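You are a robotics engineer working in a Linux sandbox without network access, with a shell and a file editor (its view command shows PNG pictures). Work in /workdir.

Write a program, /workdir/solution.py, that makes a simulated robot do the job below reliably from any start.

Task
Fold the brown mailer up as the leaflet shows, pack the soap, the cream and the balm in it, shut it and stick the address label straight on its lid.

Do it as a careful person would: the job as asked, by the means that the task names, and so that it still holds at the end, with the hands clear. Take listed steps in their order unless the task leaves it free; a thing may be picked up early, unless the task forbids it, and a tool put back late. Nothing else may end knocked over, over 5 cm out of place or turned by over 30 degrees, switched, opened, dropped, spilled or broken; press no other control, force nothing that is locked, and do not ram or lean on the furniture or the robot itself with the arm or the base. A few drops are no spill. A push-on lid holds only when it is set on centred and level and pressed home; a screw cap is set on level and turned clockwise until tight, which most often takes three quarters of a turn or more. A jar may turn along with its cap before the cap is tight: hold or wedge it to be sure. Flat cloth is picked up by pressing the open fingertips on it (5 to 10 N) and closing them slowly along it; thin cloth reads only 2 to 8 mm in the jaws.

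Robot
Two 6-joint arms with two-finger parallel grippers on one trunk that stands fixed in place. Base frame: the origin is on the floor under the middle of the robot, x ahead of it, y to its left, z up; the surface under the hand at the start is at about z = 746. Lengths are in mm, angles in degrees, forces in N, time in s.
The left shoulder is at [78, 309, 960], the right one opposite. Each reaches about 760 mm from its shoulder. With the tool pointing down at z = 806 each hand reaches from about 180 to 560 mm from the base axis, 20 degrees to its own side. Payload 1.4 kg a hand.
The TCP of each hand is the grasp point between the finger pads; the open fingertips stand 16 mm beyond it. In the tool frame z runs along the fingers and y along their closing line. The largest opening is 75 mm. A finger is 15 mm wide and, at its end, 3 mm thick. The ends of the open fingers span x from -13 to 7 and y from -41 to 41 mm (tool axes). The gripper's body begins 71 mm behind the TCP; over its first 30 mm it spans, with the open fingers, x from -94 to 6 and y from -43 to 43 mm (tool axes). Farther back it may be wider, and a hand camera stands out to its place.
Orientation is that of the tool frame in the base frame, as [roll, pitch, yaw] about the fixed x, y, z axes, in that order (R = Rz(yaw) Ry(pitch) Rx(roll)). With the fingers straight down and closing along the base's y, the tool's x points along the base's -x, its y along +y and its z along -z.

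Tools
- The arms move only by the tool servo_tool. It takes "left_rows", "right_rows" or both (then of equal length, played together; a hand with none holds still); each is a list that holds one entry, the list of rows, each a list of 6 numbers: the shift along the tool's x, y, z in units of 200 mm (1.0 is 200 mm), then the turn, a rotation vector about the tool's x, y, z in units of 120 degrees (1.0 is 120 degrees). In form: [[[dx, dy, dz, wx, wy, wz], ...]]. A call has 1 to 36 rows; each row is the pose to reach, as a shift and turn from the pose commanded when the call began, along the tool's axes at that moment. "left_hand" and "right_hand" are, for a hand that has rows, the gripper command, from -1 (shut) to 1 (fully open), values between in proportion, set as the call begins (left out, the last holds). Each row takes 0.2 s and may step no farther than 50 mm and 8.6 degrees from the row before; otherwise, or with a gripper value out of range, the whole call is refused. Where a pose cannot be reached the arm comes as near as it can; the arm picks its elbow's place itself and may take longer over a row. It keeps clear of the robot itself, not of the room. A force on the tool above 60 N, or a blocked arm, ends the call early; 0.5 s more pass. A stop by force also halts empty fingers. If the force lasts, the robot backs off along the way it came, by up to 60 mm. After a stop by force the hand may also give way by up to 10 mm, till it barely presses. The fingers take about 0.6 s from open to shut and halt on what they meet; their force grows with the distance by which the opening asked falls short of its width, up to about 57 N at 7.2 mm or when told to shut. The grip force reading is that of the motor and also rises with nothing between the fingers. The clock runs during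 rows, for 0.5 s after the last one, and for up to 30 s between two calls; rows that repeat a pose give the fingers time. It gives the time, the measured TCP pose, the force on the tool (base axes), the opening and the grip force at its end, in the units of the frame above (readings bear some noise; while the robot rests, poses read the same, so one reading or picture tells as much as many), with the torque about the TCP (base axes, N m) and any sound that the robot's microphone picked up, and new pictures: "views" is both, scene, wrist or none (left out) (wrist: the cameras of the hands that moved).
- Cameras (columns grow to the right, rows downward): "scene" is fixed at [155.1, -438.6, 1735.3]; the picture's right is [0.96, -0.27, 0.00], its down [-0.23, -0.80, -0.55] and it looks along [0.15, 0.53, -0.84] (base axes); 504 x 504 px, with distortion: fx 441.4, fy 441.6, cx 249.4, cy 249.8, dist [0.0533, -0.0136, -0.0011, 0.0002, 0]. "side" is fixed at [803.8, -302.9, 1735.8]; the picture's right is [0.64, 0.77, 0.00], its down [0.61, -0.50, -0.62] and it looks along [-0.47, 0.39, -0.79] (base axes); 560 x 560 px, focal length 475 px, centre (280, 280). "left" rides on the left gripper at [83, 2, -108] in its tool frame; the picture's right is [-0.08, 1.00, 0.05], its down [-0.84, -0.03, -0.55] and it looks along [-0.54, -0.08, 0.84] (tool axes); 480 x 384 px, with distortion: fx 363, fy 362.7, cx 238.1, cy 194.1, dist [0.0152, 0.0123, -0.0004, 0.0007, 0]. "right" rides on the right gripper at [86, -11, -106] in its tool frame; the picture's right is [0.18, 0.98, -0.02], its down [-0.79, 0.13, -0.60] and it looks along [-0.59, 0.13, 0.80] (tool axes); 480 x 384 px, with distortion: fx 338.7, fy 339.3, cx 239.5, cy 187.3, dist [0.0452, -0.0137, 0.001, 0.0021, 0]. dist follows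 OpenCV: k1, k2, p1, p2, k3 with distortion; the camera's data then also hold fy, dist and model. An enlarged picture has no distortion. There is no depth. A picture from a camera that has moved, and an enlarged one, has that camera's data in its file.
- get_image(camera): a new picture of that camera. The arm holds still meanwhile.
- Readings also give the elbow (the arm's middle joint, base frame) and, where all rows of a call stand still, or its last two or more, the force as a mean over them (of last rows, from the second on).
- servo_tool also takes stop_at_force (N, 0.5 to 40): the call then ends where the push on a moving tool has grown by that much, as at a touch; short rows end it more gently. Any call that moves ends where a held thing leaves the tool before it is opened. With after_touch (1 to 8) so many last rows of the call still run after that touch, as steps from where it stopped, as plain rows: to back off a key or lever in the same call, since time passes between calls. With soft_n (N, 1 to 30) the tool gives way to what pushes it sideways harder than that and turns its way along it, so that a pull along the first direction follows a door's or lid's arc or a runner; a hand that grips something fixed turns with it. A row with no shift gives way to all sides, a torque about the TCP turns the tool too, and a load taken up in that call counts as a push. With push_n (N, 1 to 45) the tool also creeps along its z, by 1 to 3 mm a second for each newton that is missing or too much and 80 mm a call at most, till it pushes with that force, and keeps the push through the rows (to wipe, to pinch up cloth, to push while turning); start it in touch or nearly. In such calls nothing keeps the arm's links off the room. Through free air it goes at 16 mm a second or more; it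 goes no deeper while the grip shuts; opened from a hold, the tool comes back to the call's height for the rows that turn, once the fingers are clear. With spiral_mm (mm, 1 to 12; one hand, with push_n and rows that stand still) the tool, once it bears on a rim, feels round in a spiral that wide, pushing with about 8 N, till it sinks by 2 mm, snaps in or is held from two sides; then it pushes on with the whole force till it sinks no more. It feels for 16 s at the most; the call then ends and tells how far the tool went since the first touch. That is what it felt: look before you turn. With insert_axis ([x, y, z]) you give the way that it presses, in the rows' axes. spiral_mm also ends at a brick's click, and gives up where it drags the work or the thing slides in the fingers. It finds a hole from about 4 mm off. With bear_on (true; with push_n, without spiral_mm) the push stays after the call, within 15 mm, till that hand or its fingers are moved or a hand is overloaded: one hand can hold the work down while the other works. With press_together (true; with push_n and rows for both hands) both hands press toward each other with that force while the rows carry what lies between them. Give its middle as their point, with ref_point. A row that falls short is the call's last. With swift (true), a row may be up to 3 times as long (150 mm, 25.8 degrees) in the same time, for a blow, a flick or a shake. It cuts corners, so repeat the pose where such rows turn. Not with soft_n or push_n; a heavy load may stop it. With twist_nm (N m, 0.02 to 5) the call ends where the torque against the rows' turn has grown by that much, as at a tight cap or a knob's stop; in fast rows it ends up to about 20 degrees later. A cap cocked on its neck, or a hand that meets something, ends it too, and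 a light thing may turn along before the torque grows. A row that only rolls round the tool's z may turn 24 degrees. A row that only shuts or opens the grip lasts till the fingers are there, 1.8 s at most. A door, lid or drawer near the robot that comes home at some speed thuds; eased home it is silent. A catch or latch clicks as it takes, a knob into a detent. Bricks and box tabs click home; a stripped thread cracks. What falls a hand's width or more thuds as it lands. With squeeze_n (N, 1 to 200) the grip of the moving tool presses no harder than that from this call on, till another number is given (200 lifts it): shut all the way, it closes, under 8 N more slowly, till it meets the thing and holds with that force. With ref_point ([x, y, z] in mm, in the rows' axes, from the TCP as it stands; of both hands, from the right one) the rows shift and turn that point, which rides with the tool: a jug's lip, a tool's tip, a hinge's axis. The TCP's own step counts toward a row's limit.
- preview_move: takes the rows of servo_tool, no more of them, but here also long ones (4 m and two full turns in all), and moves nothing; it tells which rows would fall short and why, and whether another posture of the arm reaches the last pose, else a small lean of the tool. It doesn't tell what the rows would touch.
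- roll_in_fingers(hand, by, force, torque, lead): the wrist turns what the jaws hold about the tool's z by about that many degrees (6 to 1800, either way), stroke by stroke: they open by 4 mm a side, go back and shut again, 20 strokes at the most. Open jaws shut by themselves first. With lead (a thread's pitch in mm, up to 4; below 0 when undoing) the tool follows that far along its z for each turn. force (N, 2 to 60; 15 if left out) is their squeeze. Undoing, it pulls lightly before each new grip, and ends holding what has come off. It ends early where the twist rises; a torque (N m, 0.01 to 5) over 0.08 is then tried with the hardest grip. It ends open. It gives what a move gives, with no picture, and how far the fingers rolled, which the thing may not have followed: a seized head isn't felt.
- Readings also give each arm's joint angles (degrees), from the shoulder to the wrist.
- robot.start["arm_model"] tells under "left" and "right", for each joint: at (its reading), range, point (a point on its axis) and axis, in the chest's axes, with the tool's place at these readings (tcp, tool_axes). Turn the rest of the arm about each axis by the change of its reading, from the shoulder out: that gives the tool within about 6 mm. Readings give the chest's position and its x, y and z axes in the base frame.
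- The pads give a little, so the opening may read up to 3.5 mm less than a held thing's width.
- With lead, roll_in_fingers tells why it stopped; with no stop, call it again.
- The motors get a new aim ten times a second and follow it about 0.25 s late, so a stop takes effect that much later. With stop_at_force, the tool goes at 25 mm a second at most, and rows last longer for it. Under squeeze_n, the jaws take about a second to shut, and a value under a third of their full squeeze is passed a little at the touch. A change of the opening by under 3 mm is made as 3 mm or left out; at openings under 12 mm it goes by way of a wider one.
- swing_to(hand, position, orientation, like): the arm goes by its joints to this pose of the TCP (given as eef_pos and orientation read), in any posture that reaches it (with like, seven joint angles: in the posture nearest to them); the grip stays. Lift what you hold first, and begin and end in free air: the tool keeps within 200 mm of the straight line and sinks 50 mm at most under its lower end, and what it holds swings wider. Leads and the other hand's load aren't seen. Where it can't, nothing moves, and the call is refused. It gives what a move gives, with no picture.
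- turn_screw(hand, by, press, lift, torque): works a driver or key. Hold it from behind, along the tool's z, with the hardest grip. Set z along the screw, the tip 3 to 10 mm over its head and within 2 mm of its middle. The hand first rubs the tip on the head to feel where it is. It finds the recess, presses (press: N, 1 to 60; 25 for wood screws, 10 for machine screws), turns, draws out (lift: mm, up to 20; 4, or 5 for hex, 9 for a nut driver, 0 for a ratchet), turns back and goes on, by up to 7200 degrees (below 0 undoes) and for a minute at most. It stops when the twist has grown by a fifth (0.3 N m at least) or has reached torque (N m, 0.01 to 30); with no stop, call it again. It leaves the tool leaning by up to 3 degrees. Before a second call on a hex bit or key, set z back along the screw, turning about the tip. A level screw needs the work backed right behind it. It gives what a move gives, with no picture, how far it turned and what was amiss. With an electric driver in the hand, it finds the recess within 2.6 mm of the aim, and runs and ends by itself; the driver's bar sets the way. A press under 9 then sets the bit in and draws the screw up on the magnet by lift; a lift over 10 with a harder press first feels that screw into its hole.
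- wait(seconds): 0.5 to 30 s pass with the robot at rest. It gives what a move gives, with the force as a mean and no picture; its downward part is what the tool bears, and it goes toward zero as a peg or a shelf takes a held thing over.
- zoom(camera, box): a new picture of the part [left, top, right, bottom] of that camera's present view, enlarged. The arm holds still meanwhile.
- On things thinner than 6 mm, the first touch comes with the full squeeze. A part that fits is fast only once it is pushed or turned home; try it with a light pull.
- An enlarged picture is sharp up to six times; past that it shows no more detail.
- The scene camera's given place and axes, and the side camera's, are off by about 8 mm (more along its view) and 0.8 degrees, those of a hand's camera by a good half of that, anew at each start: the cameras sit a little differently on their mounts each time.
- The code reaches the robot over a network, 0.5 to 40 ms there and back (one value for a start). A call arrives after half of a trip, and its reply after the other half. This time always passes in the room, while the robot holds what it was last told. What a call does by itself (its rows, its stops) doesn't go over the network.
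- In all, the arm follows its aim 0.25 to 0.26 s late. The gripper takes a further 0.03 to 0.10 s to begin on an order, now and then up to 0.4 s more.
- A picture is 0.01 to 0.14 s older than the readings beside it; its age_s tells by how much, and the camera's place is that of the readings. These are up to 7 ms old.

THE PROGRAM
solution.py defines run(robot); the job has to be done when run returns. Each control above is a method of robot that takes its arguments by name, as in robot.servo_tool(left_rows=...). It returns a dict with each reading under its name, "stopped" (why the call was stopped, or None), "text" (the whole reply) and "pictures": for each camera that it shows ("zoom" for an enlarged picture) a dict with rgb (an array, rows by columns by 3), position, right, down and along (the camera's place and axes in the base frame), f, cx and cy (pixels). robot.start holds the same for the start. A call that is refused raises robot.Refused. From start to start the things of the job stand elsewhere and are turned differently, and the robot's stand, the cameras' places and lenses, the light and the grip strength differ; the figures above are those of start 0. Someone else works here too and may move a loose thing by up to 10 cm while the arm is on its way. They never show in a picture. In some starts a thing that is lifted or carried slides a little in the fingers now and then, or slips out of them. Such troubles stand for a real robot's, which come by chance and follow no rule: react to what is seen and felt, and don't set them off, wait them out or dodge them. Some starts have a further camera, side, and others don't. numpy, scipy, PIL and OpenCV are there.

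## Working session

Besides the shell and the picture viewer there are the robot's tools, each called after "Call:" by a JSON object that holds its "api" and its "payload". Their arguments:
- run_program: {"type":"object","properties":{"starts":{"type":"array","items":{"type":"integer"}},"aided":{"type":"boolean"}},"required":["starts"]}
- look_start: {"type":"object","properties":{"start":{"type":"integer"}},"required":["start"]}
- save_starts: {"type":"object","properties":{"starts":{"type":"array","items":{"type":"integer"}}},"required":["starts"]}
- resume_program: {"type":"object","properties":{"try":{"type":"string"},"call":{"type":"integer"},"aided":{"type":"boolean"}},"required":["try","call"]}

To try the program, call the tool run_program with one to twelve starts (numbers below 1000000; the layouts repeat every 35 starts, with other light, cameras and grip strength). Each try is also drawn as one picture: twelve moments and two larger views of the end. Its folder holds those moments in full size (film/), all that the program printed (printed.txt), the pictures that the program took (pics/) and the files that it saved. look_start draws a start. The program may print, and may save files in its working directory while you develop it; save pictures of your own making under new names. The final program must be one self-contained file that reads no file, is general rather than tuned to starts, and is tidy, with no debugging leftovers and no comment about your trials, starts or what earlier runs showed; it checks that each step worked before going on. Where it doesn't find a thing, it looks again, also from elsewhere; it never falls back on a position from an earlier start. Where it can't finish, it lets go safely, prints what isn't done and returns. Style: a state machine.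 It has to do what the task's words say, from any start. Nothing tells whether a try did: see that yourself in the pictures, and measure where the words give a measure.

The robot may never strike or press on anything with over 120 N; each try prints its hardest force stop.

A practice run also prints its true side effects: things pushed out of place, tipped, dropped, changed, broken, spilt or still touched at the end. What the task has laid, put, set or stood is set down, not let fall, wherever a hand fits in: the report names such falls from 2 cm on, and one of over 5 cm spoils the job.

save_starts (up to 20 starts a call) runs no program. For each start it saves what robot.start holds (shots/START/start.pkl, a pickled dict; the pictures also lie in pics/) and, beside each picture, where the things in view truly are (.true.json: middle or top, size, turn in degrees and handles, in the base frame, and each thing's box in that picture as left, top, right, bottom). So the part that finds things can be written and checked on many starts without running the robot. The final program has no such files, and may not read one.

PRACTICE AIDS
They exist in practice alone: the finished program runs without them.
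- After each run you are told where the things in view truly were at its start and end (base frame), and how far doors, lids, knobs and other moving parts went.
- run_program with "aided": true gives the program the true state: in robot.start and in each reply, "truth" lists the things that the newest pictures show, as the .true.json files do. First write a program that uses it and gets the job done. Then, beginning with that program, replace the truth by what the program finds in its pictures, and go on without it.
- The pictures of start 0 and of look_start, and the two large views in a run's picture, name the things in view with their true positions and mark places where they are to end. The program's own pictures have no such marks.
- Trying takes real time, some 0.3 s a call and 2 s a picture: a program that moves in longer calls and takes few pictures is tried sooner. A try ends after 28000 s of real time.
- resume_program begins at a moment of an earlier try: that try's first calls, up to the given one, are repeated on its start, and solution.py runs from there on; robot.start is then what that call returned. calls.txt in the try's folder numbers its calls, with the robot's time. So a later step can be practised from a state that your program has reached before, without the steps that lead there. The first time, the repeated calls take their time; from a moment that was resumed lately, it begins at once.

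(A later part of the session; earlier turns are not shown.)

```bash
cd /workdir && cat src/g_sight.py; ls runs/082_start188/ck_* | tail -30 | tr '\n' ' '
```

```text
from f_moves import *  # DEV


# ---------------------------------------------------------------- finding things
# Colours are taken relative to the blank's brown, which cancels each camera's cast.

BOARD, CARTON_HEIGHT, FEEDER_HEIGHT = 6.0, 18.5, 75.0
CARTONS = {"cream": vec(97, 30), "balm": vec(70, 22), "soap": vec(82, 48)}
LABEL = vec(57, 38, 0)
CORNERS = np.array([(x, y, z) for x in (1, -1) for y in (1, -1) for z in (1, -1)], float)


def corners(block):
    return apply(block.place, CORNERS * block.half)


def coloured(view, tint, name, brightness=0.25):
    """The pixels that have this thing's colour."""
    light, red, yellow = np.moveaxis(cv2.GaussianBlur(view.layers, (0, 0), 0.7) - tint, -1, 0)
    mask = {"soap": (red < -0.35) & (yellow > -0.18), "cream": (yellow < -0.42) & (red < -0.22), "balm": red > 0.13,
            "paper": (light > brightness) & (yellow < -0.1) & (np.abs(red + 0.16) < 0.1)}[name]
    return (mask & (view.free > 0.99)).astype(np.uint8)


def patches(mask, link):
    """Convex outlines of the largest patches in a mask; gaps up to link pixels are bridged."""
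    count, labels = cv2.connectedComponents(cv2.dilate(mask, np.ones((link, link))))
    sizes = np.bincount(labels[mask > 0], minlength=count)
    return [cv2.convexHull(np.argwhere((labels == i) & (mask > 0))[:, ::-1].astype(np.float32))[:, 0]
            for i in np.argsort(-sizes)[:3] if sizes[i] > 60]


def white_patches(view, tint, link):
    """Outlines of white patches, the brightest first."""
    for brightness in (0.6, 0.42, 0.25, 0.1):
        yield from patches(cv2.morphologyEx(coloured(view, tint, "paper", brightness), cv2.MORPH_OPEN, np.ones((3, 3))), link)


def fit_carton(view, tint, name, floor=BOARD):
    """The carton, flat or on its side, whose outline matches a patch of its colour, if one shows whole."""
    clear = cv2.erode(view.free, np.ones((5, 5)), borderValue=0)
    ways = np.array([polar(1, a) for a in range(0, 360, 10)]).T
    length, broad = CARTONS[name]
    for hull in patches(coloured(view, tint, name), 9):
        if sample(clear, hull).min() < 0.99:
            continue
        for width, height in ((broad, CARTON_HEIGHT), (CARTON_HEIGHT, broad)):
            def carton(x):
                return Block(placed(*x[:3], floor + height / 2), vec(*x[3:], height) / 2)

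            flat = view.on_plane(hull, view.pose, floor + height / 2)
            middle, size, yaw = cv2.minAreaRect(flat[:, :2].astype(np.float32))
            reach = (hull @ ways).max(0) + 1.3
            fit = least_squares(lambda x: (view.project(corners(carton(x)), view.pose) @ ways).max(0) - reach,
                                np.r_[middle, yaw + 90 * (size[1] > size[0]), length, width], loss="soft_l1", max_nfev=30)
            if (np.abs(fit.x[3:] - (length, width)) < 3 + 0.15 * vec(length, width)).all() and fit.fun.std() < 2:
                return carton(fit.x)
    return None


def fit_board(view, cartons):
    """The board under the cartons: the rectangle round them that stands out best from the table."""
    free = view.free.copy()
    for carton in cartons:
        cv2.fillConvexPoly(free, cv2.convexHull(view.project(corners(carton), view.pose).astype(np.int32)), 0)
    free, red = cv2.erode(free, np.ones((11, 11)), borderValue=0), cv2.GaussianBlur(view.layers[..., 1], (0, 0), 1.5)
    middle, steps = np.mean([c.place[:2, 3] for c in cartons], 0), np.arange(-200, 201, 2.0)

    def span(yaw, length, width):
        px = view.project(apply(placed(*middle, yaw), plan_grid((-200, -width / 3), (201, width / 3), 2, BOARD)), view.pose)
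        rise = (np.clip(np.gradient(sample(red, px), axis=1), -0.02, 0.02) * (sample(free, px) > 0.99)).sum(0)
        size, centre = steps - steps[:, None], (steps + steps[:, None]) / 2
        score = rise[:, None] - rise - 0.1 * ((size / length - 1) / 0.09) ** 4 - 0.1 * (centre / 60) ** 2
        score -= 10 * sum(np.abs((c.place[:2, 3] - middle) @ polar(1, yaw) - centre) > size / 2 - 10 for c in cartons)
        return score.max(), centre.flat[score.argmax()], size.flat[score.argmax()] / 2

    fits = {yaw: np.array([span(yaw, 272, 150), span(yaw + 90, 150, 272)]).T for yaw in range(0, 180, 2)}
    yaw = max(fits, key=lambda k: fits[k][0].sum())
    return Block(placed(*middle, yaw) @ frame(p=(*fits[yaw][1], 0)), vec(*fits[yaw][2], BOARD - 4))


def label_rim():
    """Points along the label's edges and their outward normals, in the label's frame."""
    parts = [(LABEL * (n + k * np.cross(EZ, n)), n) for n in (EX, -EX, EY, -EY) for k in np.linspace(-0.85, 0.85, 18)]
    return map(np.array, zip(*parts))


def fit_label(view, tint, plane):
    """The label's place, if it shows lying about in this plane."""
    points, normals = label_rim()
    for hull in white_patches(view, tint, 3):
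        middle, size, yaw = cv2.minAreaRect(view.on_plane(hull, inv(plane) @ view.pose, 0)[:, :2].astype(np.float32))
        if np.abs(np.sort(size) - 2 * LABEL[1::-1] - 4).max() > 20:
            continue
        place = plane @ placed(*middle, wrap(yaw + 90 * (size[1] > size[0]), 180))

        def measure(x, spread):
            px, outside = (view.project(apply(place @ placed(*x), p), view.pose) for p in (points, points + normals))
            across = unit(outside - px)
            offsets, values, free = profiles(view, px, across, np.ceil(2.5 * spread + 3))
            white = np.exp(values[..., 0] - tint[0]) - 2 * values[..., 2]
            fall = -ndimage.gaussian_filter1d(white, 1.5, axis=1, order=1) * ndimage.minimum_filter1d(free, 9, axis=1)
            offset, strength = peaks(offsets, fall / 0.06, spread)
            found = px + offset[:, None] * across
            return (lambda y: ((view.project(apply(place @ placed(*y), points), view.pose) - found) * across).sum(1),
                    np.clip(strength - 0.4, 0, 1))

        x, _, misfit, weight = refine(np.zeros(4), (20, 20, 15, 2), measure, (10, 7, 5, 3, 2, 1.5))
        if ((np.abs(misfit) < 2) & (weight > 0)).mean() > 0.65:
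            return Block(place @ placed(*x), LABEL)
    return None


def fit_leaflet(view, tint, beyond):
    """A block for the leaflet's stand: its foot is the near edge of a large white patch."""
    clear = cv2.erode(view.free, np.ones((5, 5)), borderValue=0)
    for hull in white_patches(view, tint, 7):
        rim = np.vstack([np.linspace(a, b, 2 + int(np.linalg.norm(b - a) / 3)) for a, b in zip(hull, np.roll(hull, 1, 0))])
        rim = view.on_plane(rim[(view.rays(rim, view.pose)[:, 2] < -0.2) & (sample(clear, rim) > 0.99)], view.pose, 0)
        if cv2.contourArea(hull) < 8000 or not len(rim) or rim[:, 0].min() < beyond:
            continue
        turned = {yaw: rim @ rot(EZ, yaw) for yaw in range(-24, 25)}
        feet = {yaw: p[p[:, 0] < p[:, 0].min() + 5] for yaw, p in turned.items()}
        lengths = {yaw: 8 * len(np.unique(foot[:, 1] // 8)) for yaw, foot in feet.items()}
        yaw = max(lengths, key=lengths.get)
        if lengths[yaw] > 140:
            return Block(placed(0, 0, yaw) @ frame(p=feet[yaw].mean(0) + 98 * EX), vec(100, 300, 220))
    return None


class Looker(Mover):
    """Finds things with the hands' cameras, from one viewpoint after another."""

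    def views(self, hand, spots):
        """Pictures of each (points, way toward the camera, distance) that the hand can look at."""
        for points, way, distance in spots:
            try:
                view = self.peer(hand, self.lookout(hand, points, vec(*way), distance))
            except Failure as trouble:
                note("no view:", trouble)  # TRACE
                continue
            yield view

    def beside(self, side):
        """Spots that cover the table on one side of the mailer."""
        x, y = self.place[:2, 3]
        return [(CORNERS * (110, 110, 0) + ((x + 420) / 2 + dx, 0.6 * y + SIGN[side] * dy, 20), (-0.15 - dx / 400, 0, 1), 440)
                for dx, dy in ((0, 390), (90, 330), (-80, 470), (80, 500), (-80, 300), (0, 560), (150, 420), (0, 220))]

    def around(self, block, distance):
        """Spots for a close look at a thing, and for wider ones in case it has been moved."""
        return [(corners(block) + (dx, dy, 0), (-0.15, -dy / 300, 1), k * distance)
                for dx, dy, k in ((0, 0, 1), (0, 0, 1.6), (50, 60, 1.6), (-50, -60, 1.6))]

    def spot_cartons(self, view):
        """Note the cartons that show whole in this view, and give their names."""
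        tint, board, found = self.arms["left"].tint, self.obstacles.get("board"), set()
        for name in set(CARTONS) - set(self.packed):
            carton = fit_carton(view, tint, name)
            if carton and board and box_distance(carton.place[:3, 3] * (1, 1, 0), *board) > 10:
                carton = fit_carton(view, tint, name, 0)
            if carton:
                self.goods[name] = self.obstacles[name] = carton
                found.add(name)
                check(self, name, carton)  # TRACE
        return found

    def find_cartons(self, names, spots):
        """Look at the spots in turn, and straight at any carton of which only a part shows."""
        missing = set(names)
        for view in self.views("left", spots):
            missing -= self.spot_cartons(view)
            for name in sorted(missing):
                for hull in patches(coloured(view, self.arms["left"].tint, name), 9)[:name in missing]:
                    glimpse = Block(frame(p=view.on_plane(hull, view.pose, CARTON_HEIGHT).mean(0)), vec(70, 70, 0))
                    for closer in self.views("left", self.around(glimpse, 340)[:1]):
                        missing -= self.spot_cartons(closer)
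            if not missing:
                return
        raise Failure(f"the {' and the '.join(sorted(missing))} cannot be found")

    def lies_inside(self, name):
        """Whether a look into the open box shows this carton."""
        inside = Block(self.place @ frame(p=(0, 0, HEIGHT / 2)), vec(DEPTH, WIDTH, HEIGHT / 2))
        spots = [(corners(inside), self.place[:3, :3] @ way, 330) for way in ((-0.25, 0.1, 1), (0, 0.4, 1))]
        for view in self.views("left", spots):
            px = np.argwhere(coloured(view, self.arms["left"].tint, name))[:, ::-1].astype(float)
            points = view.on_plane(px, view.pose, HEIGHT / 2) if len(px) else np.zeros((0, 3))
            distances = np.linalg.norm(points - view.pose[:3, 3], axis=1)[box_distance(points, *inside) < 5]
            note("inside", name, ((distances / view.f[0]) ** 2).sum() / CARTONS[name].prod())  # TRACE
            if ((distances / view.f[0]) ** 2).sum() > 0.2 * CARTONS[name].prod():
                return True
        return False

    def find_board(self):
        cartons = list(self.goods.values())
        whole = Block(frame(p=np.mean([c.place[:3, 3] for c in cartons], 0)), vec(120, 120, 0))
        view = next(self.views("left", self.around(whole, 440)), None) or self.rig.picture("left")
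        self.obstacles["board"] = fit_board(view, cartons)
        check(self, "order board", self.obstacles["board"])  # TRACE

    def find_label(self, spots):
        for view in self.views("right", spots):
            label = fit_label(view, self.arms["right"].tint, frame(p=FEEDER_HEIGHT * EZ))
            if label:
                self.label = self.obstacles["label"] = label
                self.obstacles["feeder"] = Block(label.place @ frame(p=(28, 0, -40)), vec(58, 60, 37))
                self.obstacles["right"] = Block(placed(400, label.place[1, 3] - 430, 0), vec(400, 300, 85))
                check(self, "address label", label)  # TRACE
                return
        raise Failure("the label cannot be found")

    def find_leaflet(self, hand):
        rear = apply(self.place, cut_edges({})[0])[:, 0].max()
        middle = vec(max(rear, 620), self.place[1, 3] / 2, 0)
        spots = [(middle + CORNERS * (50, 170, 0) + (dx, dy, 0), (-1, 0.3 * SIGN[hand], 1.3), 480)
                 for dx, dy in ((80, 0), (140, 0), (80, -120), (80, 120))]
        for view in self.views(hand, spots):
            leaflet = fit_leaflet(view, self.arms[hand].tint, rear - 90)
            if leaflet:
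                self.obstacles["leaflet"] = leaflet
                note("leaflet", apply(leaflet.place, (-100, 0, 0)), heading_of(leaflet.place), "rear", rear)  # TRACE
                return
        raise Failure("the leaflet cannot be found")

    def sighting(self, view, hands, doubt):
        """The view's edges, apart from where these arms are in the picture."""
        for arm in (self.arms[hand] for hand in hands):
            centres, radii, _ = body_spheres(arm, arm.pose, arm.opening)
            radii = radii + 3 + 20 * (radii > 35)
            for px, radius, depth in zip(view.project(centres, view.pose), radii, apply(inv(view.pose), centres)[:, 2]):
                if depth > radius:
                    cv2.circle(view.free, (int(px[0]), int(px[1])), int(radius * view.f[0] / depth), 0, -1)
        return Sighting(view, doubt)

    def overviews(self, points):
        return [self.sighting(self.rig.close_up(camera, points), HANDS, 1.0) for camera in self.trusted]

    def doubts(self):
        """How far (degrees) each fold may be from what is expected."""
        doubts = {n: 40 if self.shaken or abs(a - self.seen_angles[n]) > 8 else 3.5 for n, a in self.angles.items()}
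        for side in self.walls:
            doubts.update({n: 1.5 for n in PANELS if n.startswith(side) and "wing" not in n}, front=1, back=1)
        doubts["bottom"] *= self.angles["bottom"] > 1 or self.seen_angles["bottom"] > 1
        return doubts

    def check_blank(self):
        """The blank must have lain still while it served as the cameras' measure."""
        seen = Estimate(self.place, self.angles, dict.fromkeys(PANELS, 0), self.overviews(apply(self.place, 1.1 * cut_edges({})[0])))
        if seen.fit().share() < 0.55 or steps_between(self.place, seen.place, 3, 1.5) > 1:
            raise Failure("the blank has been moved")

    def seek_mailer(self):
        """Search widely for a mailer that is not where it was thought to be."""
        for hand in HANDS:
            if hand not in self.holds:
                self.park(hand)
        count = steps_between(self.seen_place, self.place, 70, 25)
        guesses = [blend(self.seen_place, self.place, (i + 0.5) / count) for i in range(count)]
        sightings = self.overviews(guesses[count // 2][:3, 3] + 420 * CORNERS * (1, 1, 0))
        self.place = max((Estimate(guess, self.angles, self.doubts(), sightings).seek_place(132, 4, 36, 3)
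                          for guess in guesses), key=Estimate.merit).place
        note("sought", self.place[:2, 3], heading_of(self.place))  # TRACE

    def glance(self, hand, changes):
        """Measure these folds while the hands stay where they are."""
        angles = self.shape(changes)
        doubts = {n: 15 if n in changes else float(n != "bottom") for n in PANELS}
        sightings = [self.sighting(self.rig.picture(hand), [other(hand)], 2.0)]
        begin_look(self); DEV["first"] -= 1  # TRACE
        seen = Estimate(self.place, angles, doubts, sightings + self.overviews(apply(self.place, 1.15 * cut_edges(angles)[0]))).fit()
        end_look(self, hand, tuple(changes), seen); note("glance", seen.vague().any(), tr("lid", "tuck flap"))  # TRACE
        return seen if seen.share() > 0.5 and not seen.vague().any() else None

    def look(self, hand, *panels):
        """Measure the mailer's place and folds. This hand looks from more sides until it is sure of these panels."""
        sightings, best = [], None
        begin_look(self)  # TRACE
        for x, y in ((-0.5, 0.7), (-0.9, 0.1), (0.2, 0.7), (-0.2, -0.2)):
            rims = [apply(self.panel(n), np.pad(PANELS[n].outline, ((0, 0), (0, 1)))) for n in ("bottom", "front", *panels)]
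            spot = np.vstack(rims), self.place[:3, :3] @ (x, SIGN[hand] * y, 1), 330
            sightings += [self.sighting(view, [other(hand)], 2.0) for view in self.views(hand, [spot])]
            overviews = self.overviews(apply(self.place, 1.15 * np.vstack([cut_edges(a)[0] for a in (self.angles, self.seen_angles)])))
            fits = []
            for angles in (self.angles, self.seen_angles):
                fits.append(Estimate(self.place, angles, self.doubts(), sightings + overviews).fit())
                if fits[0].sound or max(abs(self.angles[n] - self.seen_angles[n]) for n in PANELS) < 12:
                    break
            best = max(fits, key=Estimate.merit)
            if best.share() < 0.55:
                note("lost", best.share())  # TRACE
                sightings, best = [], None
                self.seek_mailer()
            elif sightings and not best.vague()[np.isin(NAMES, panels)].any():
                break
        end_look(self, hand, panels, best)  # TRACE
        if best is None:
            raise Failure("the mailer cannot be made out")
        if self.grasp is not None:
            self.grasp = inv(best.place) @ self.place @ self.grasp
        self.place = self.seen_place = best.place
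        self.angles, self.seen_angles, self.shaken = best.angles, best.angles, False
runs/082_start188/ck_0.pkl runs/082_start188/ck_127.pkl runs/082_start188/ck_141.pkl runs/082_start188/ck_161.pkl runs/082_start188/ck_180.pkl runs/082_start188/ck_188.pkl runs/082_start188/ck_196.pkl runs/082_start188/ck_218.pkl runs/082_start188/ck_251.pkl runs/082_start188/ck_256.pkl runs/082_start188/ck_264.pkl runs/082_start188/ck_272.pkl runs/082_start188/ck_284.pkl runs/082_start188/ck_304.pkl runs/082_start188/ck_314.pkl runs/082_start188/ck_321.pkl runs/082_start188/ck_331.pkl runs/082_start188/ck_344.pkl runs/082_start188/ck_354.pkl runs/082_start188/ck_359.pkl runs/082_start188/ck_370.pkl runs/082_start188/ck_379.pkl runs/082_start188/ck_405.pkl runs/082_start188/ck_440.pkl runs/082_start188/ck_456.pkl runs/082_start188/ck_526.pkl runs/082_start188/ck_534.pkl runs/082_start188/ck_77.pkl runs/082_start188/ck_96.pkl 
```

```bash
cd /workdir && export OMP_NUM_THREADS=1; python3 - <<'EOF'
import sys; sys.path.insert(0,'/workdir/tools')
from ed import *
between('k_lid','# Angles of tuck and lid','''

class Closer''','''# Angles of tuck and lid on the way into the box, and the fingers' opening.
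CURL = ((52, 7, 62), (64, 12, 62), (77, 15, 62), (90, 17, 62), (100, 21, 56), (101, 28, 47), (103, 35, 47), (106, 42, 47),
        (111, 48, 47), (115, 53, 47), (115, 58, 47), (115, 63, 47))
''')
s=open('src/k_lid.py').read()
s=s[:s.index('    def shut_lid(')]+'''    def tucked_in(self):
        return self.angles["lid"] > 66 and self.angles["tuck"] > 70

    def brace(self, hand, wall):
        """Set a fingertip against the middle of the front or back wall, as a stop for the light box. Gives its way out."""
        along = 106 if wall == "back" else -94
        clear, touch = self.plan(hand, [self.behind(wall, (along, SIGN[hand] * v), {}, off) for v, off in ((30, 12), (0, 0))])
        self.go(hand, clear, 0, [touch], 40)
        return clear

    def raise_lid(self, hand):
        """Push a lid that hangs half shut back from within."""
        stops = []
        for i, angle in enumerate(np.linspace(self.angles["lid"], -22, 6)):
            shape = self.shape({"lid": angle})
            point, normal = self.face("tuck", (TUCK_AT + 22, SIGN[hand] * 64, THICK + 8 * (i == 0)), shape)
            stops.append(Stop(point, normal, shape))
        outside = Stop(stops[0].point + 50 * SIGN[hand] * self.place[:3, 1], stops[0].normal, self.angles)
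        clear, *poses = self.plan(hand, [outside] + stops)
        self.go(hand, clear, 0, poses[:1])
        self.shove(hand, poses[1:], [-0.4 * i * self.panel("lid", s.angles)[:3, 2] for i, s in enumerate(stops[1:], 1)], 35)
        st(self, "lid raised", hand)  # TRACE
        self.rig.call("wait", seconds=5)
        self.rig.line(hand, poses[1:-1][::-1] + [shifted(poses[1], (clear - poses[0])[:3, 3])], 60)
        self.angles["lid"] = 12

    def shut_lid(self, hand):
        """Two fingertips take the corner between lid and tuck, which curls the tuck in, and swing it into the box.

        The tuck is bent no more than it must be: its spring against the front wall keeps the lid down.
        """
        s, mate, arm, span = SIGN[hand], other(hand), self.arms[hand], CURL[-1][2]
        ahead = self.place[:3, 0]

        def corner(lid):
            return self.rim("lid", (TUCK_AT, 0), 0, self.shape({"lid": lid}))

        def at(lean, tuck, lid, opening, off=0.0):
            tilt = min(92 + lid, 112)
            along = min(47, (span * math.sin(math.radians(tilt)) - 2) / math.sin(math.radians(tuck)))
            tip = polar(along, tuck) + polar(MID + off, tuck - 90) + (0, MID) + polar(opening, -tilt)
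            tip += polar(6.2 * math.sin(math.radians(lean)), 90 - tilt)
            return fork(corner(lid), s, opening, tilt, -s * lean, *tip)

        def on_lid(lid, tilt):
            up, out = polar(6.2 * math.sin(math.radians(lean)), tilt)
            return fork(corner(lid), s, span, tilt, -s * lean, out - 32, up)

        def swing(pose, tuck, lid, on_tuck, opening=span):
            self.angles.update(tuck=tuck, lid=lid)
            on_face = (min(90 + 7 * lid, 220) - on_tuck * (47 + 108 * math.cos(math.radians(tuck)))) / 80
            push = on_tuck * self.panel("tuck")[:3, 2] + on_face * self.panel("lid")[:3, 2] + extra
            path = through(arm.goal, [shifted(pose, shallow * corner(lid)[:3, 1])], 40)
            pushes, stop = np.linspace(arm.push, push, len(path) + 1)[1:], self.arms[mate].goal
            self.rig.play({hand: path, mate: [stop]}, {hand: opening},
                          {hand: pushes, mate: [-0.7 * max(p @ ahead, 0) * ahead for p in pushes]})
            self.place = shifted(origin, ((self.arms[mate].tip - apply(stop, TIP)) @ ahead) * ahead)
            st(self, f"swing {tuck:.0f} {lid:.0f} {extra} {gap(origin, self.place)[0]:.1f}", hand)  # TRACE
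            lag = apply(path[-1], TIP) - arm.tip
            extra[:] = np.clip(extra + 0.08 * lag, -3, 3)
            return np.linalg.norm(lag)

        bent, ajar, tucked = self.angles["tuck"], self.angles["lid"], self.tucked_in()
        start, end = (bent, ajar, CURL[0][2], 14), (110, 66, span)
        lean, = self.choose(hand, [(b / 150, (b,)) for b in range(0, 51, 5)],
                            [(lambda b, k=k: at(b, *k), self.shape({"tuck": k[0], "lid": k[1]}), k[2])
                             for k in (end if tucked else start, end)], False, ["tuck", "lid", "front"])
        trail = [shifted(on_lid(ajar, 140), 15 * EZ) if tucked else at(lean, *start)]
        self.go(hand, trail[0], span if tucked else start[2])
        # The push on the tuck drives the box forward at first, and backward once the tuck is level.
        wall = "back" if tucked else "front"
        clear = self.brace(mate, wall)
        origin, extra, shallow = self.place, np.zeros(3), 0.0
        for tuck, lid, opening in () if tucked else CURL:
            if wall == "front" and tuck > 80:
                self.rig.line(mate, [clear])
                wall, self.place = "back", origin
                clear = self.brace(mate, wall)
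            tuck, lid = max(tuck, bent + 4), max(lid, ajar + min(lid, 12))
            trail.append(at(lean, tuck, lid, opening))
            lag = swing(trail[-1], tuck, lid, min(0.05 * tuck - 1, 4.2), opening)
            seen = tuck in (100, 106) and self.glance(hand, {"tuck": tuck, "lid": lid})
            if (tuck < 110 and lag > 19) or (seen and seen.angles["tuck"] < tuck - 19):
                self.rig.line(hand, trail[::-1], 60, start[2])
                self.angles.update(tuck=bent + 5, lid=max(ajar, SPRING * (lid - 11)))
                raise Failure("the tuck has not curled")
            if seen:
                miss = arm.tip - apply(at(lean, seen.angles["tuck"], seen.angles["lid"], opening), TIP)
                shallow += 0.7 * np.clip(miss @ corner(lid)[:3, 1] - shallow, -8, 8)
                note("shallow", shallow)  # TRACE
        for lid, tilt, on_tuck in ((67, 116, 3), (71, 126, 1), (76, 140, 0), (83, 158, 0)):
            if lid > ajar:
                swing(on_lid(lid, tilt), 100, lid, on_tuck)
'''+s[s.index('        for lid, tilt, force in ((91, 172, 6)'):]
open('src/k_lid.py','w').write(s)
between('n_job','''        if "left" in self.holds:
            self.release("left")''','''        self.make_way("right")
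        self.shut_lid''','''        if not self.tucked_in() and (self.angles["lid"] > 25 or steps_between(self.place, self.closing_place(), 35, 10) > 1):
            return "reopen",
''')
sub('n_job','''    def state_peel(self):''','''    def state_reopen(self):
        self.take_front("right", [{"lid": self.angles["lid"] + 3}])
        if self.angles["lid"] > 20:
            self.look("left", "lid", "tuck")
            self.raise_lid("left")
        self.carry("right", self.closing_place())
        self.release("right")
        self.look("right", "lid", "tuck")
        return "tuck",

    def state_peel(self):''')
sub('n_job','self.carry("left", self.box_place(210, 0, 25, 60))','self.carry("left", self.closing_place())')
sub('n_job','''    def state_survey(self):''','''    def closing_place(self):
        return self.box_place(210, 0, 25, 60)

    def state_survey(self):''')
EOF
cat > exp/re.py <<'EOF'
def main(robot):
    DEV['patience']=2; job=revive(Job,robot)
    import os
    if "MOCK" in globals(): job.angles.update(lid=float(os.environ['L']), tuck=float(os.environ['T'])); job.seen_angles=dict(job.angles); DEV['until']=('peel',)
    job.run()
EOF
for a in "1 43" "54 40" "54 70" "35 60"; do set -- $a; L=$1 T=$2 tools/bm re 082_start188/ck_456.pkl 13 40 | cut -c1-200; done
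```

```text
lid: there is no free way for the left hand
lid: there is no free way for the left hand
reopen: the right hand has no room for its move
[456 0s] == CHECKPOINT lid TRUE 
[456 0s] choose right (40,) [0. 0.]
[457 6s] plan left ['147/44/72', '147/44/72'] [0.1 0.3]
[462 16s] plan left ['83/55/144', '74/66/144'] [0.1 0.4]
[462 16s] search left False [9.9 9.5] [7 7]
[462 16s] FAILURE there is no free way for the left hand ['state_lid', 'shut_lid', 'brace', 'go', 'route']
[465 17s] !! {'sound': 'click, click'}
[467 23s] !! {'sound': 'click, click'}
[469 29s] == CHECKPOINT lid TRUE 
[473 31s] look [0. 0. 0.] 90%/3  lid 15(99) tuck 77(99)   0s
[474 33s] choose right (25,) [0. 0.]
[475 38s] plan left ['147/44/72', '147/44/72'] [0.  0.3]
[480 48s] plan left ['83/55/126', '74/66/126'] [0.1 0.4]
[480 48s] search left False [9.9 9.3] [7 7]
[480 48s] FAILURE there is no free way for the left hand ['state_lid', 'shut_lid', 'brace', 'go', 'route']
[483 49s] !! {'sound': 'click, click'}
[485 55s] !! {'sound': 'click, click'}
[487 61s] == CHECKPOINT lid TRUE 
[491 64s] look [0. 0. 0.] 90%/3  lid 27(99)   0s
[491 64s] == CHECKPOINT reopen TRUE 
[491 64s] choose right (1, -30, 56) [1.5]
[491 64s] q[ 45  26 114  16  69 -40] margin 61 plate 91 table 55 mate 293 tuck -13 boxes [34, 237, 392, 240, 219, 261]
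[491 64s] FAILURE the right hand has no room for its move ['state_reopen', 'take_front', 'choose']
[493 64s] wall 36 cpu 36
reopen: the right hand has no room for its move
reopen: the right hand has no room for its move
reopen: the right hand has no room for its move
[456 0s] == CHECKPOINT lid TRUE 
[456 0s] == CHECKPOINT reopen TRUE 
[456 0s] choose right (1, -40, 56) [1.4]
[456 0s] q[ 42  23 122   3  61 -40] margin 53 plate 91 table 55 mate 304 lid -9 boxes [34, 236, 393, 231, 209, 266]
[456 0s] FAILURE the right hand has no room for its move ['state_reopen', 'take_front', 'choose']
[459 1s] !! {'sound': 'click, click'}
[461 3s] !! {'sound': 'click, click'}
[462 6s] == CHECKPOINT reopen TRUE 
[466 9s] look [0. 0. 0.] 90%/3     0s
[467 11s] choose right (1, -40, 56) [1.4]
[467 11s] q[ 42  23 122   3  61 -40] margin 53 plate 91 table 55 mate 304 lid -10 boxes [34, 236, 393, 231, 209, 266]
[467 11s] FAILURE the right hand has no room for its move ['state_reopen', 'take_front', 'choose']
[470 12s] !! {'sound': 'click, click'}
[472 14s] !! {'sound': 'click, click'}
[473 15s] == CHECKPOINT reopen TRUE 
[477 17s] look [0. 0. 0.] 90%/3     0s
[477 17s] choose right (1, -40, 56) [1.4]
[477 17s] q[ 42  23 122   3  61 -40] margin 53 plate 91 table 55 mate 304 lid -10 boxes [34, 236, 393, 231, 209, 266]
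[477 17s] FAILURE the right hand has no room for its move ['state_reopen', 'take_front', 'choose']
[479 17s] wall 1 cpu 1
reopen: the right hand has no room for its move
reopen: the right hand has no room for its move
reopen: the right hand has no room for its move
[456 0s] == CHECKPOINT lid TRUE 
[456 0s] == CHECKPOINT reopen TRUE 
[456 0s] choose right (1, -40, 56) [1.4]
[456 0s] q[ 42  23 122   3  61 -40] margin 53 plate 91 table 55 mate 304 lid -9 boxes [34, 236, 393, 231, 209, 266]
[456 0s] FAILURE the right hand has no room for its move ['state_reopen', 'take_front', 'choose']
[459 1s] !! {'sound': 'click, click'}
[461 3s] !! {'sound': 'click, click'}
[462 6s] == CHECKPOINT reopen TRUE 
[466 9s] look [0. 0. 0.] 90%/3     0s
[467 11s] choose right (1, -40, 56) [1.4]
[467 11s] q[ 42  23 122   3  61 -40] margin 53 plate 91 table 55 mate 304 lid -10 boxes [34, 236, 393, 231, 209, 266]
[467 11s] FAILURE the right hand has no room for its move ['state_reopen', 'take_front', 'choose']
[470 12s] !! {'sound': 'click, click'}
[472 14s] !! {'sound': 'click, click'}
[473 15s] == CHECKPOINT reopen TRUE 
[477 17s] look [0. 0. 0.] 90%/3     0s
[477 17s] choose right (1, -40, 56) [1.4]
[477 17s] q[ 42  23 122   3  61 -40] margin 53 plate 91 table 55 mate 304 lid -10 boxes [34, 236, 393, 231, 209, 266]
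[477 17s] FAILURE the right hand has no room for its move ['state_reopen', 'take_front', 'choose']
[479 17s] wall 1 cpu 1
reopen: the right hand has no room for its move
reopen: the right hand has no room for its move
reopen: the right hand has no room for its move
[456 0s] == CHECKPOINT lid TRUE 
[456 0s] == CHECKPOINT reopen TRUE 
[456 0s] choose right (1, -20, 56) [1.5]
[456 0s] q[ 48  30 105  27  76 -40] margin 61 plate 91 table 55 mate 283 tuck -14 boxes [34, 237, 392, 254, 234, 245]
[456 0s] FAILURE the right hand has no room for its move ['state_reopen', 'take_front', 'choose']
[459 1s] !! {'sound': 'click, click'}
[461 3s] !! {'sound': 'click, click'}
[462 6s] == CHECKPOINT reopen TRUE 
[466 9s] look [0. 0. 0.] 90%/3     0s
[467 11s] choose right (1, -20, 56) [1.5]
[467 11s] q[ 48  30 105  27  76 -40] margin 61 plate 91 table 55 mate 283 tuck -13 boxes [34, 237, 392, 254, 234, 245]
[467 11s] FAILURE the right hand has no room for its move ['state_reopen', 'take_front', 'choose']
[470 12s] !! {'sound': 'click, click'}
[472 14s] !! {'sound': 'click, click'}
[473 15s] == CHECKPOINT reopen TRUE 
[477 17s] look [0. 0. 0.] 90%/3     0s
[477 17s] choose right (1, -20, 56) [1.5]
[477 17s] q[ 48  30 105  27  76 -40] margin 61 plate 91 table 55 mate 283 tuck -13 boxes [34, 237, 392, 254, 234, 245]
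[477 17s] FAILURE the right hand has no room for its move ['state_reopen', 'take_front', 'choose']
[479 17s] wall 1 cpu 1
```

```bash
cd /workdir && export OMP_NUM_THREADS=1; python3 - <<'EOF'
import sys; sys.path.insert(0,'/workdir/tools')
from ed import *
sub('k_lid','''                self.rig.line(mate, [clear])
                wall, self.place''','''                self.rig.line(mate, [clear])
                self.park(mate)
                wall, self.place''')
sub('i_sides','def take_front(self, hand, shapes=()):','def take_front(self, hand, shapes=(), slant=40):')
sub('i_sides','range(-40, 41, 10)','range(-slant, slant + 1, 10)')
sub('n_job','self.take_front("right", [{"lid": self.angles["lid"] + 3}])','self.take_front("right", slant=70)')
EOF
sed -i "s/DEV\['patience'\]=2/DEV['patience']=0 if 'MOCK' in globals() else 2/" exp/re.py
for a in "1 43" "54 40" "54 70" "35 60" "27 55"; do set -- $a; L=$1 T=$2 tools/bm re 082_start188/ck_456.pkl 13 40 | grep -v "click\|glance\|shallow\|look" | cut -c1-200 | head -9; done
```

```text
[456 0s] == CHECKPOINT lid TRUE 
[456 0s] choose right (40,) [0. 0.]
[457 6s] plan left ['147/44/72', '147/44/72'] [0.1 0.3]
[463 20s] plan left ['83/55/144', '74/66/144'] [0.1 0.4]
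[484 39s]  TRUE 
[485 39s]  TRUE 
[489 43s] TRUE 
[494 50s] == CHECKPOINT peel TRUE 
[494 50s] wall 2 cpu 3
reopen: the right hand has no room for its move
[456 0s] == CHECKPOINT lid TRUE 
[456 0s] == CHECKPOINT reopen TRUE 
[456 0s] choose right (1, -30, 56) [1.5]
[456 0s] q[ 45  26 114  16  69 -40] margin 61 plate 91 table 55 mate 293 lid -13 boxes [34, 237, 392, 240, 219, 261]
[456 0s] FAILURE the right hand has no room for its move ['state_reopen', 'take_front', 'choose']
[458 0s] wall 0 cpu 1
reopen: the right hand has no room for its move
[456 0s] == CHECKPOINT lid TRUE 
[456 0s] == CHECKPOINT reopen TRUE 
[456 0s] choose right (1, -30, 56) [1.5]
[456 0s] q[ 45  26 114  16  69 -40] margin 61 plate 91 table 55 mate 293 tuck -13 boxes [34, 237, 392, 240, 219, 261]
[456 0s] FAILURE the right hand has no room for its move ['state_reopen', 'take_front', 'choose']
[458 0s] wall 0 cpu 1
reopen: the right hand has no room for its move
[456 0s] == CHECKPOINT lid TRUE 
[456 0s] == CHECKPOINT reopen TRUE 
[456 0s] choose right (1, -30, 56) [1.6]
[456 0s] q[ 45  26 114  16  69 -40] margin 61 plate 91 table 55 mate 293 tuck -15 boxes [34, 237, 392, 240, 219, 261]
[456 0s] FAILURE the right hand has no room for its move ['state_reopen', 'take_front', 'choose']
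[458 0s] wall 0 cpu 1
reopen: the right hand has no room for its move
[456 0s] == CHECKPOINT lid TRUE 
[456 0s] == CHECKPOINT reopen TRUE 
[456 0s] choose right (1, -70, 56) [1.5]
[456 0s] q[ 33  30 141 -50  38 -27] margin 34 plate 90 table 2 mate 338 tuck -12 boxes [34, 234, 405, 223, 208, 263]
[456 0s] FAILURE the right hand has no room for its move ['state_reopen', 'take_front', 'choose']
[458 0s] wall 0 cpu 1
```

```bash
cd /workdir && export OMP_NUM_THREADS=1; python3 - <<'EOF'
import sys; sys.path.insert(0,'/workdir/tools')
from ed import *
sub('i_sides','def take_front(self, hand, shapes=(), slant=40):','def take_front(self, hand, shapes=()):')
sub('i_sides','range(-slant, slant + 1, 10)','range(-40, 41, 10)')
sub('f_moves','shapes=(), opening=0.0):\n        """Press the mailer','shapes=(), opening=0.0, height=THICK):\n        """Press the mailer')
sub('f_moves','(u, v, THICK)), EZ','(u, v, height)), EZ')
between('n_job','''        self.take_front("right", slant=70)''','''    def state_peel''','''        if self.angles["lid"] > 25:
            shapes = [{"lid": a} for a in np.linspace(0, self.angles["lid"], 4)]
            self.hold("right", -15, [4 - WIDTH], 30, shapes, height=HEIGHT + THICK)
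            self.raise_lid("left")
        else:
            self.take_side("left")
            self.carry("left", self.closing_place())
        self.let_go()
        return "tuck",

''')
EOF
for a in "54 40" "54 70" "35 60" "27 55"; do set -- $a; L=$1 T=$2 tools/bm re 082_start188/ck_456.pkl 13 40 | grep -v "click\|glance\|shallow\|look" | cut -c1-200 | head -7; done
```

```text
[456 0s] == CHECKPOINT lid TRUE 
[456 0s] == CHECKPOINT reopen TRUE 
[456 0s] hold right -106/33/126 0.27
[459 4s] plan left ['99/66/-126', '105/77/-126', '101/88/-144', '128/77/-126', '151/77/-108', '151/77/-108', '151/77/-108'] [0.  0.5 1.  0.9 0.4 0.3 0.3]
[470 30s] == CHECKPOINT tuck TRUE 
[474 33s] == CHECKPOINT lid TRUE 
[474 33s] choose right (35,) [0. 0.]
reopen: the left hand has no room for its move
[456 0s] == CHECKPOINT lid TRUE 
[456 0s] == CHECKPOINT reopen TRUE 
[456 0s] hold right -106/33/126 0.27
[459 4s] no room at 2 2.11 2.11
[459 4s] FAILURE the left hand has no room for its move ['state_reopen', 'raise_lid', 'plan']
[461 4s] wall 1 cpu 2
[456 0s] == CHECKPOINT lid TRUE 
[456 0s] == CHECKPOINT reopen TRUE 
[456 0s] hold right -106/33/126 0.27
[459 4s] plan left ['99/66/-162', '105/77/-162', '101/88/-144', '112/88/-144', '139/77/-108', '151/77/-108', '151/77/-108'] [0.  0.7 1.4 0.9 0.7 0.4 0.4]
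[470 29s] == CHECKPOINT tuck TRUE 
[474 32s] == CHECKPOINT lid TRUE 
[474 32s] choose right (30,) [0. 0.]
[456 0s] == CHECKPOINT lid TRUE 
[456 0s] == CHECKPOINT reopen TRUE 
[456 0s] hold right -106/33/126 0.27
[459 4s] plan left ['-174/66/54', '-174/77/54', '174/77/54', '174/77/54', '174/77/54', '163/77/54', '163/77/54'] [0.1 0.7 0.9 0.4 0.3 0.3 0.2]
[469 31s] == CHECKPOINT tuck TRUE 
[473 34s] == CHECKPOINT lid TRUE 
[473 34s] choose right (30,) [0. 0.]
```

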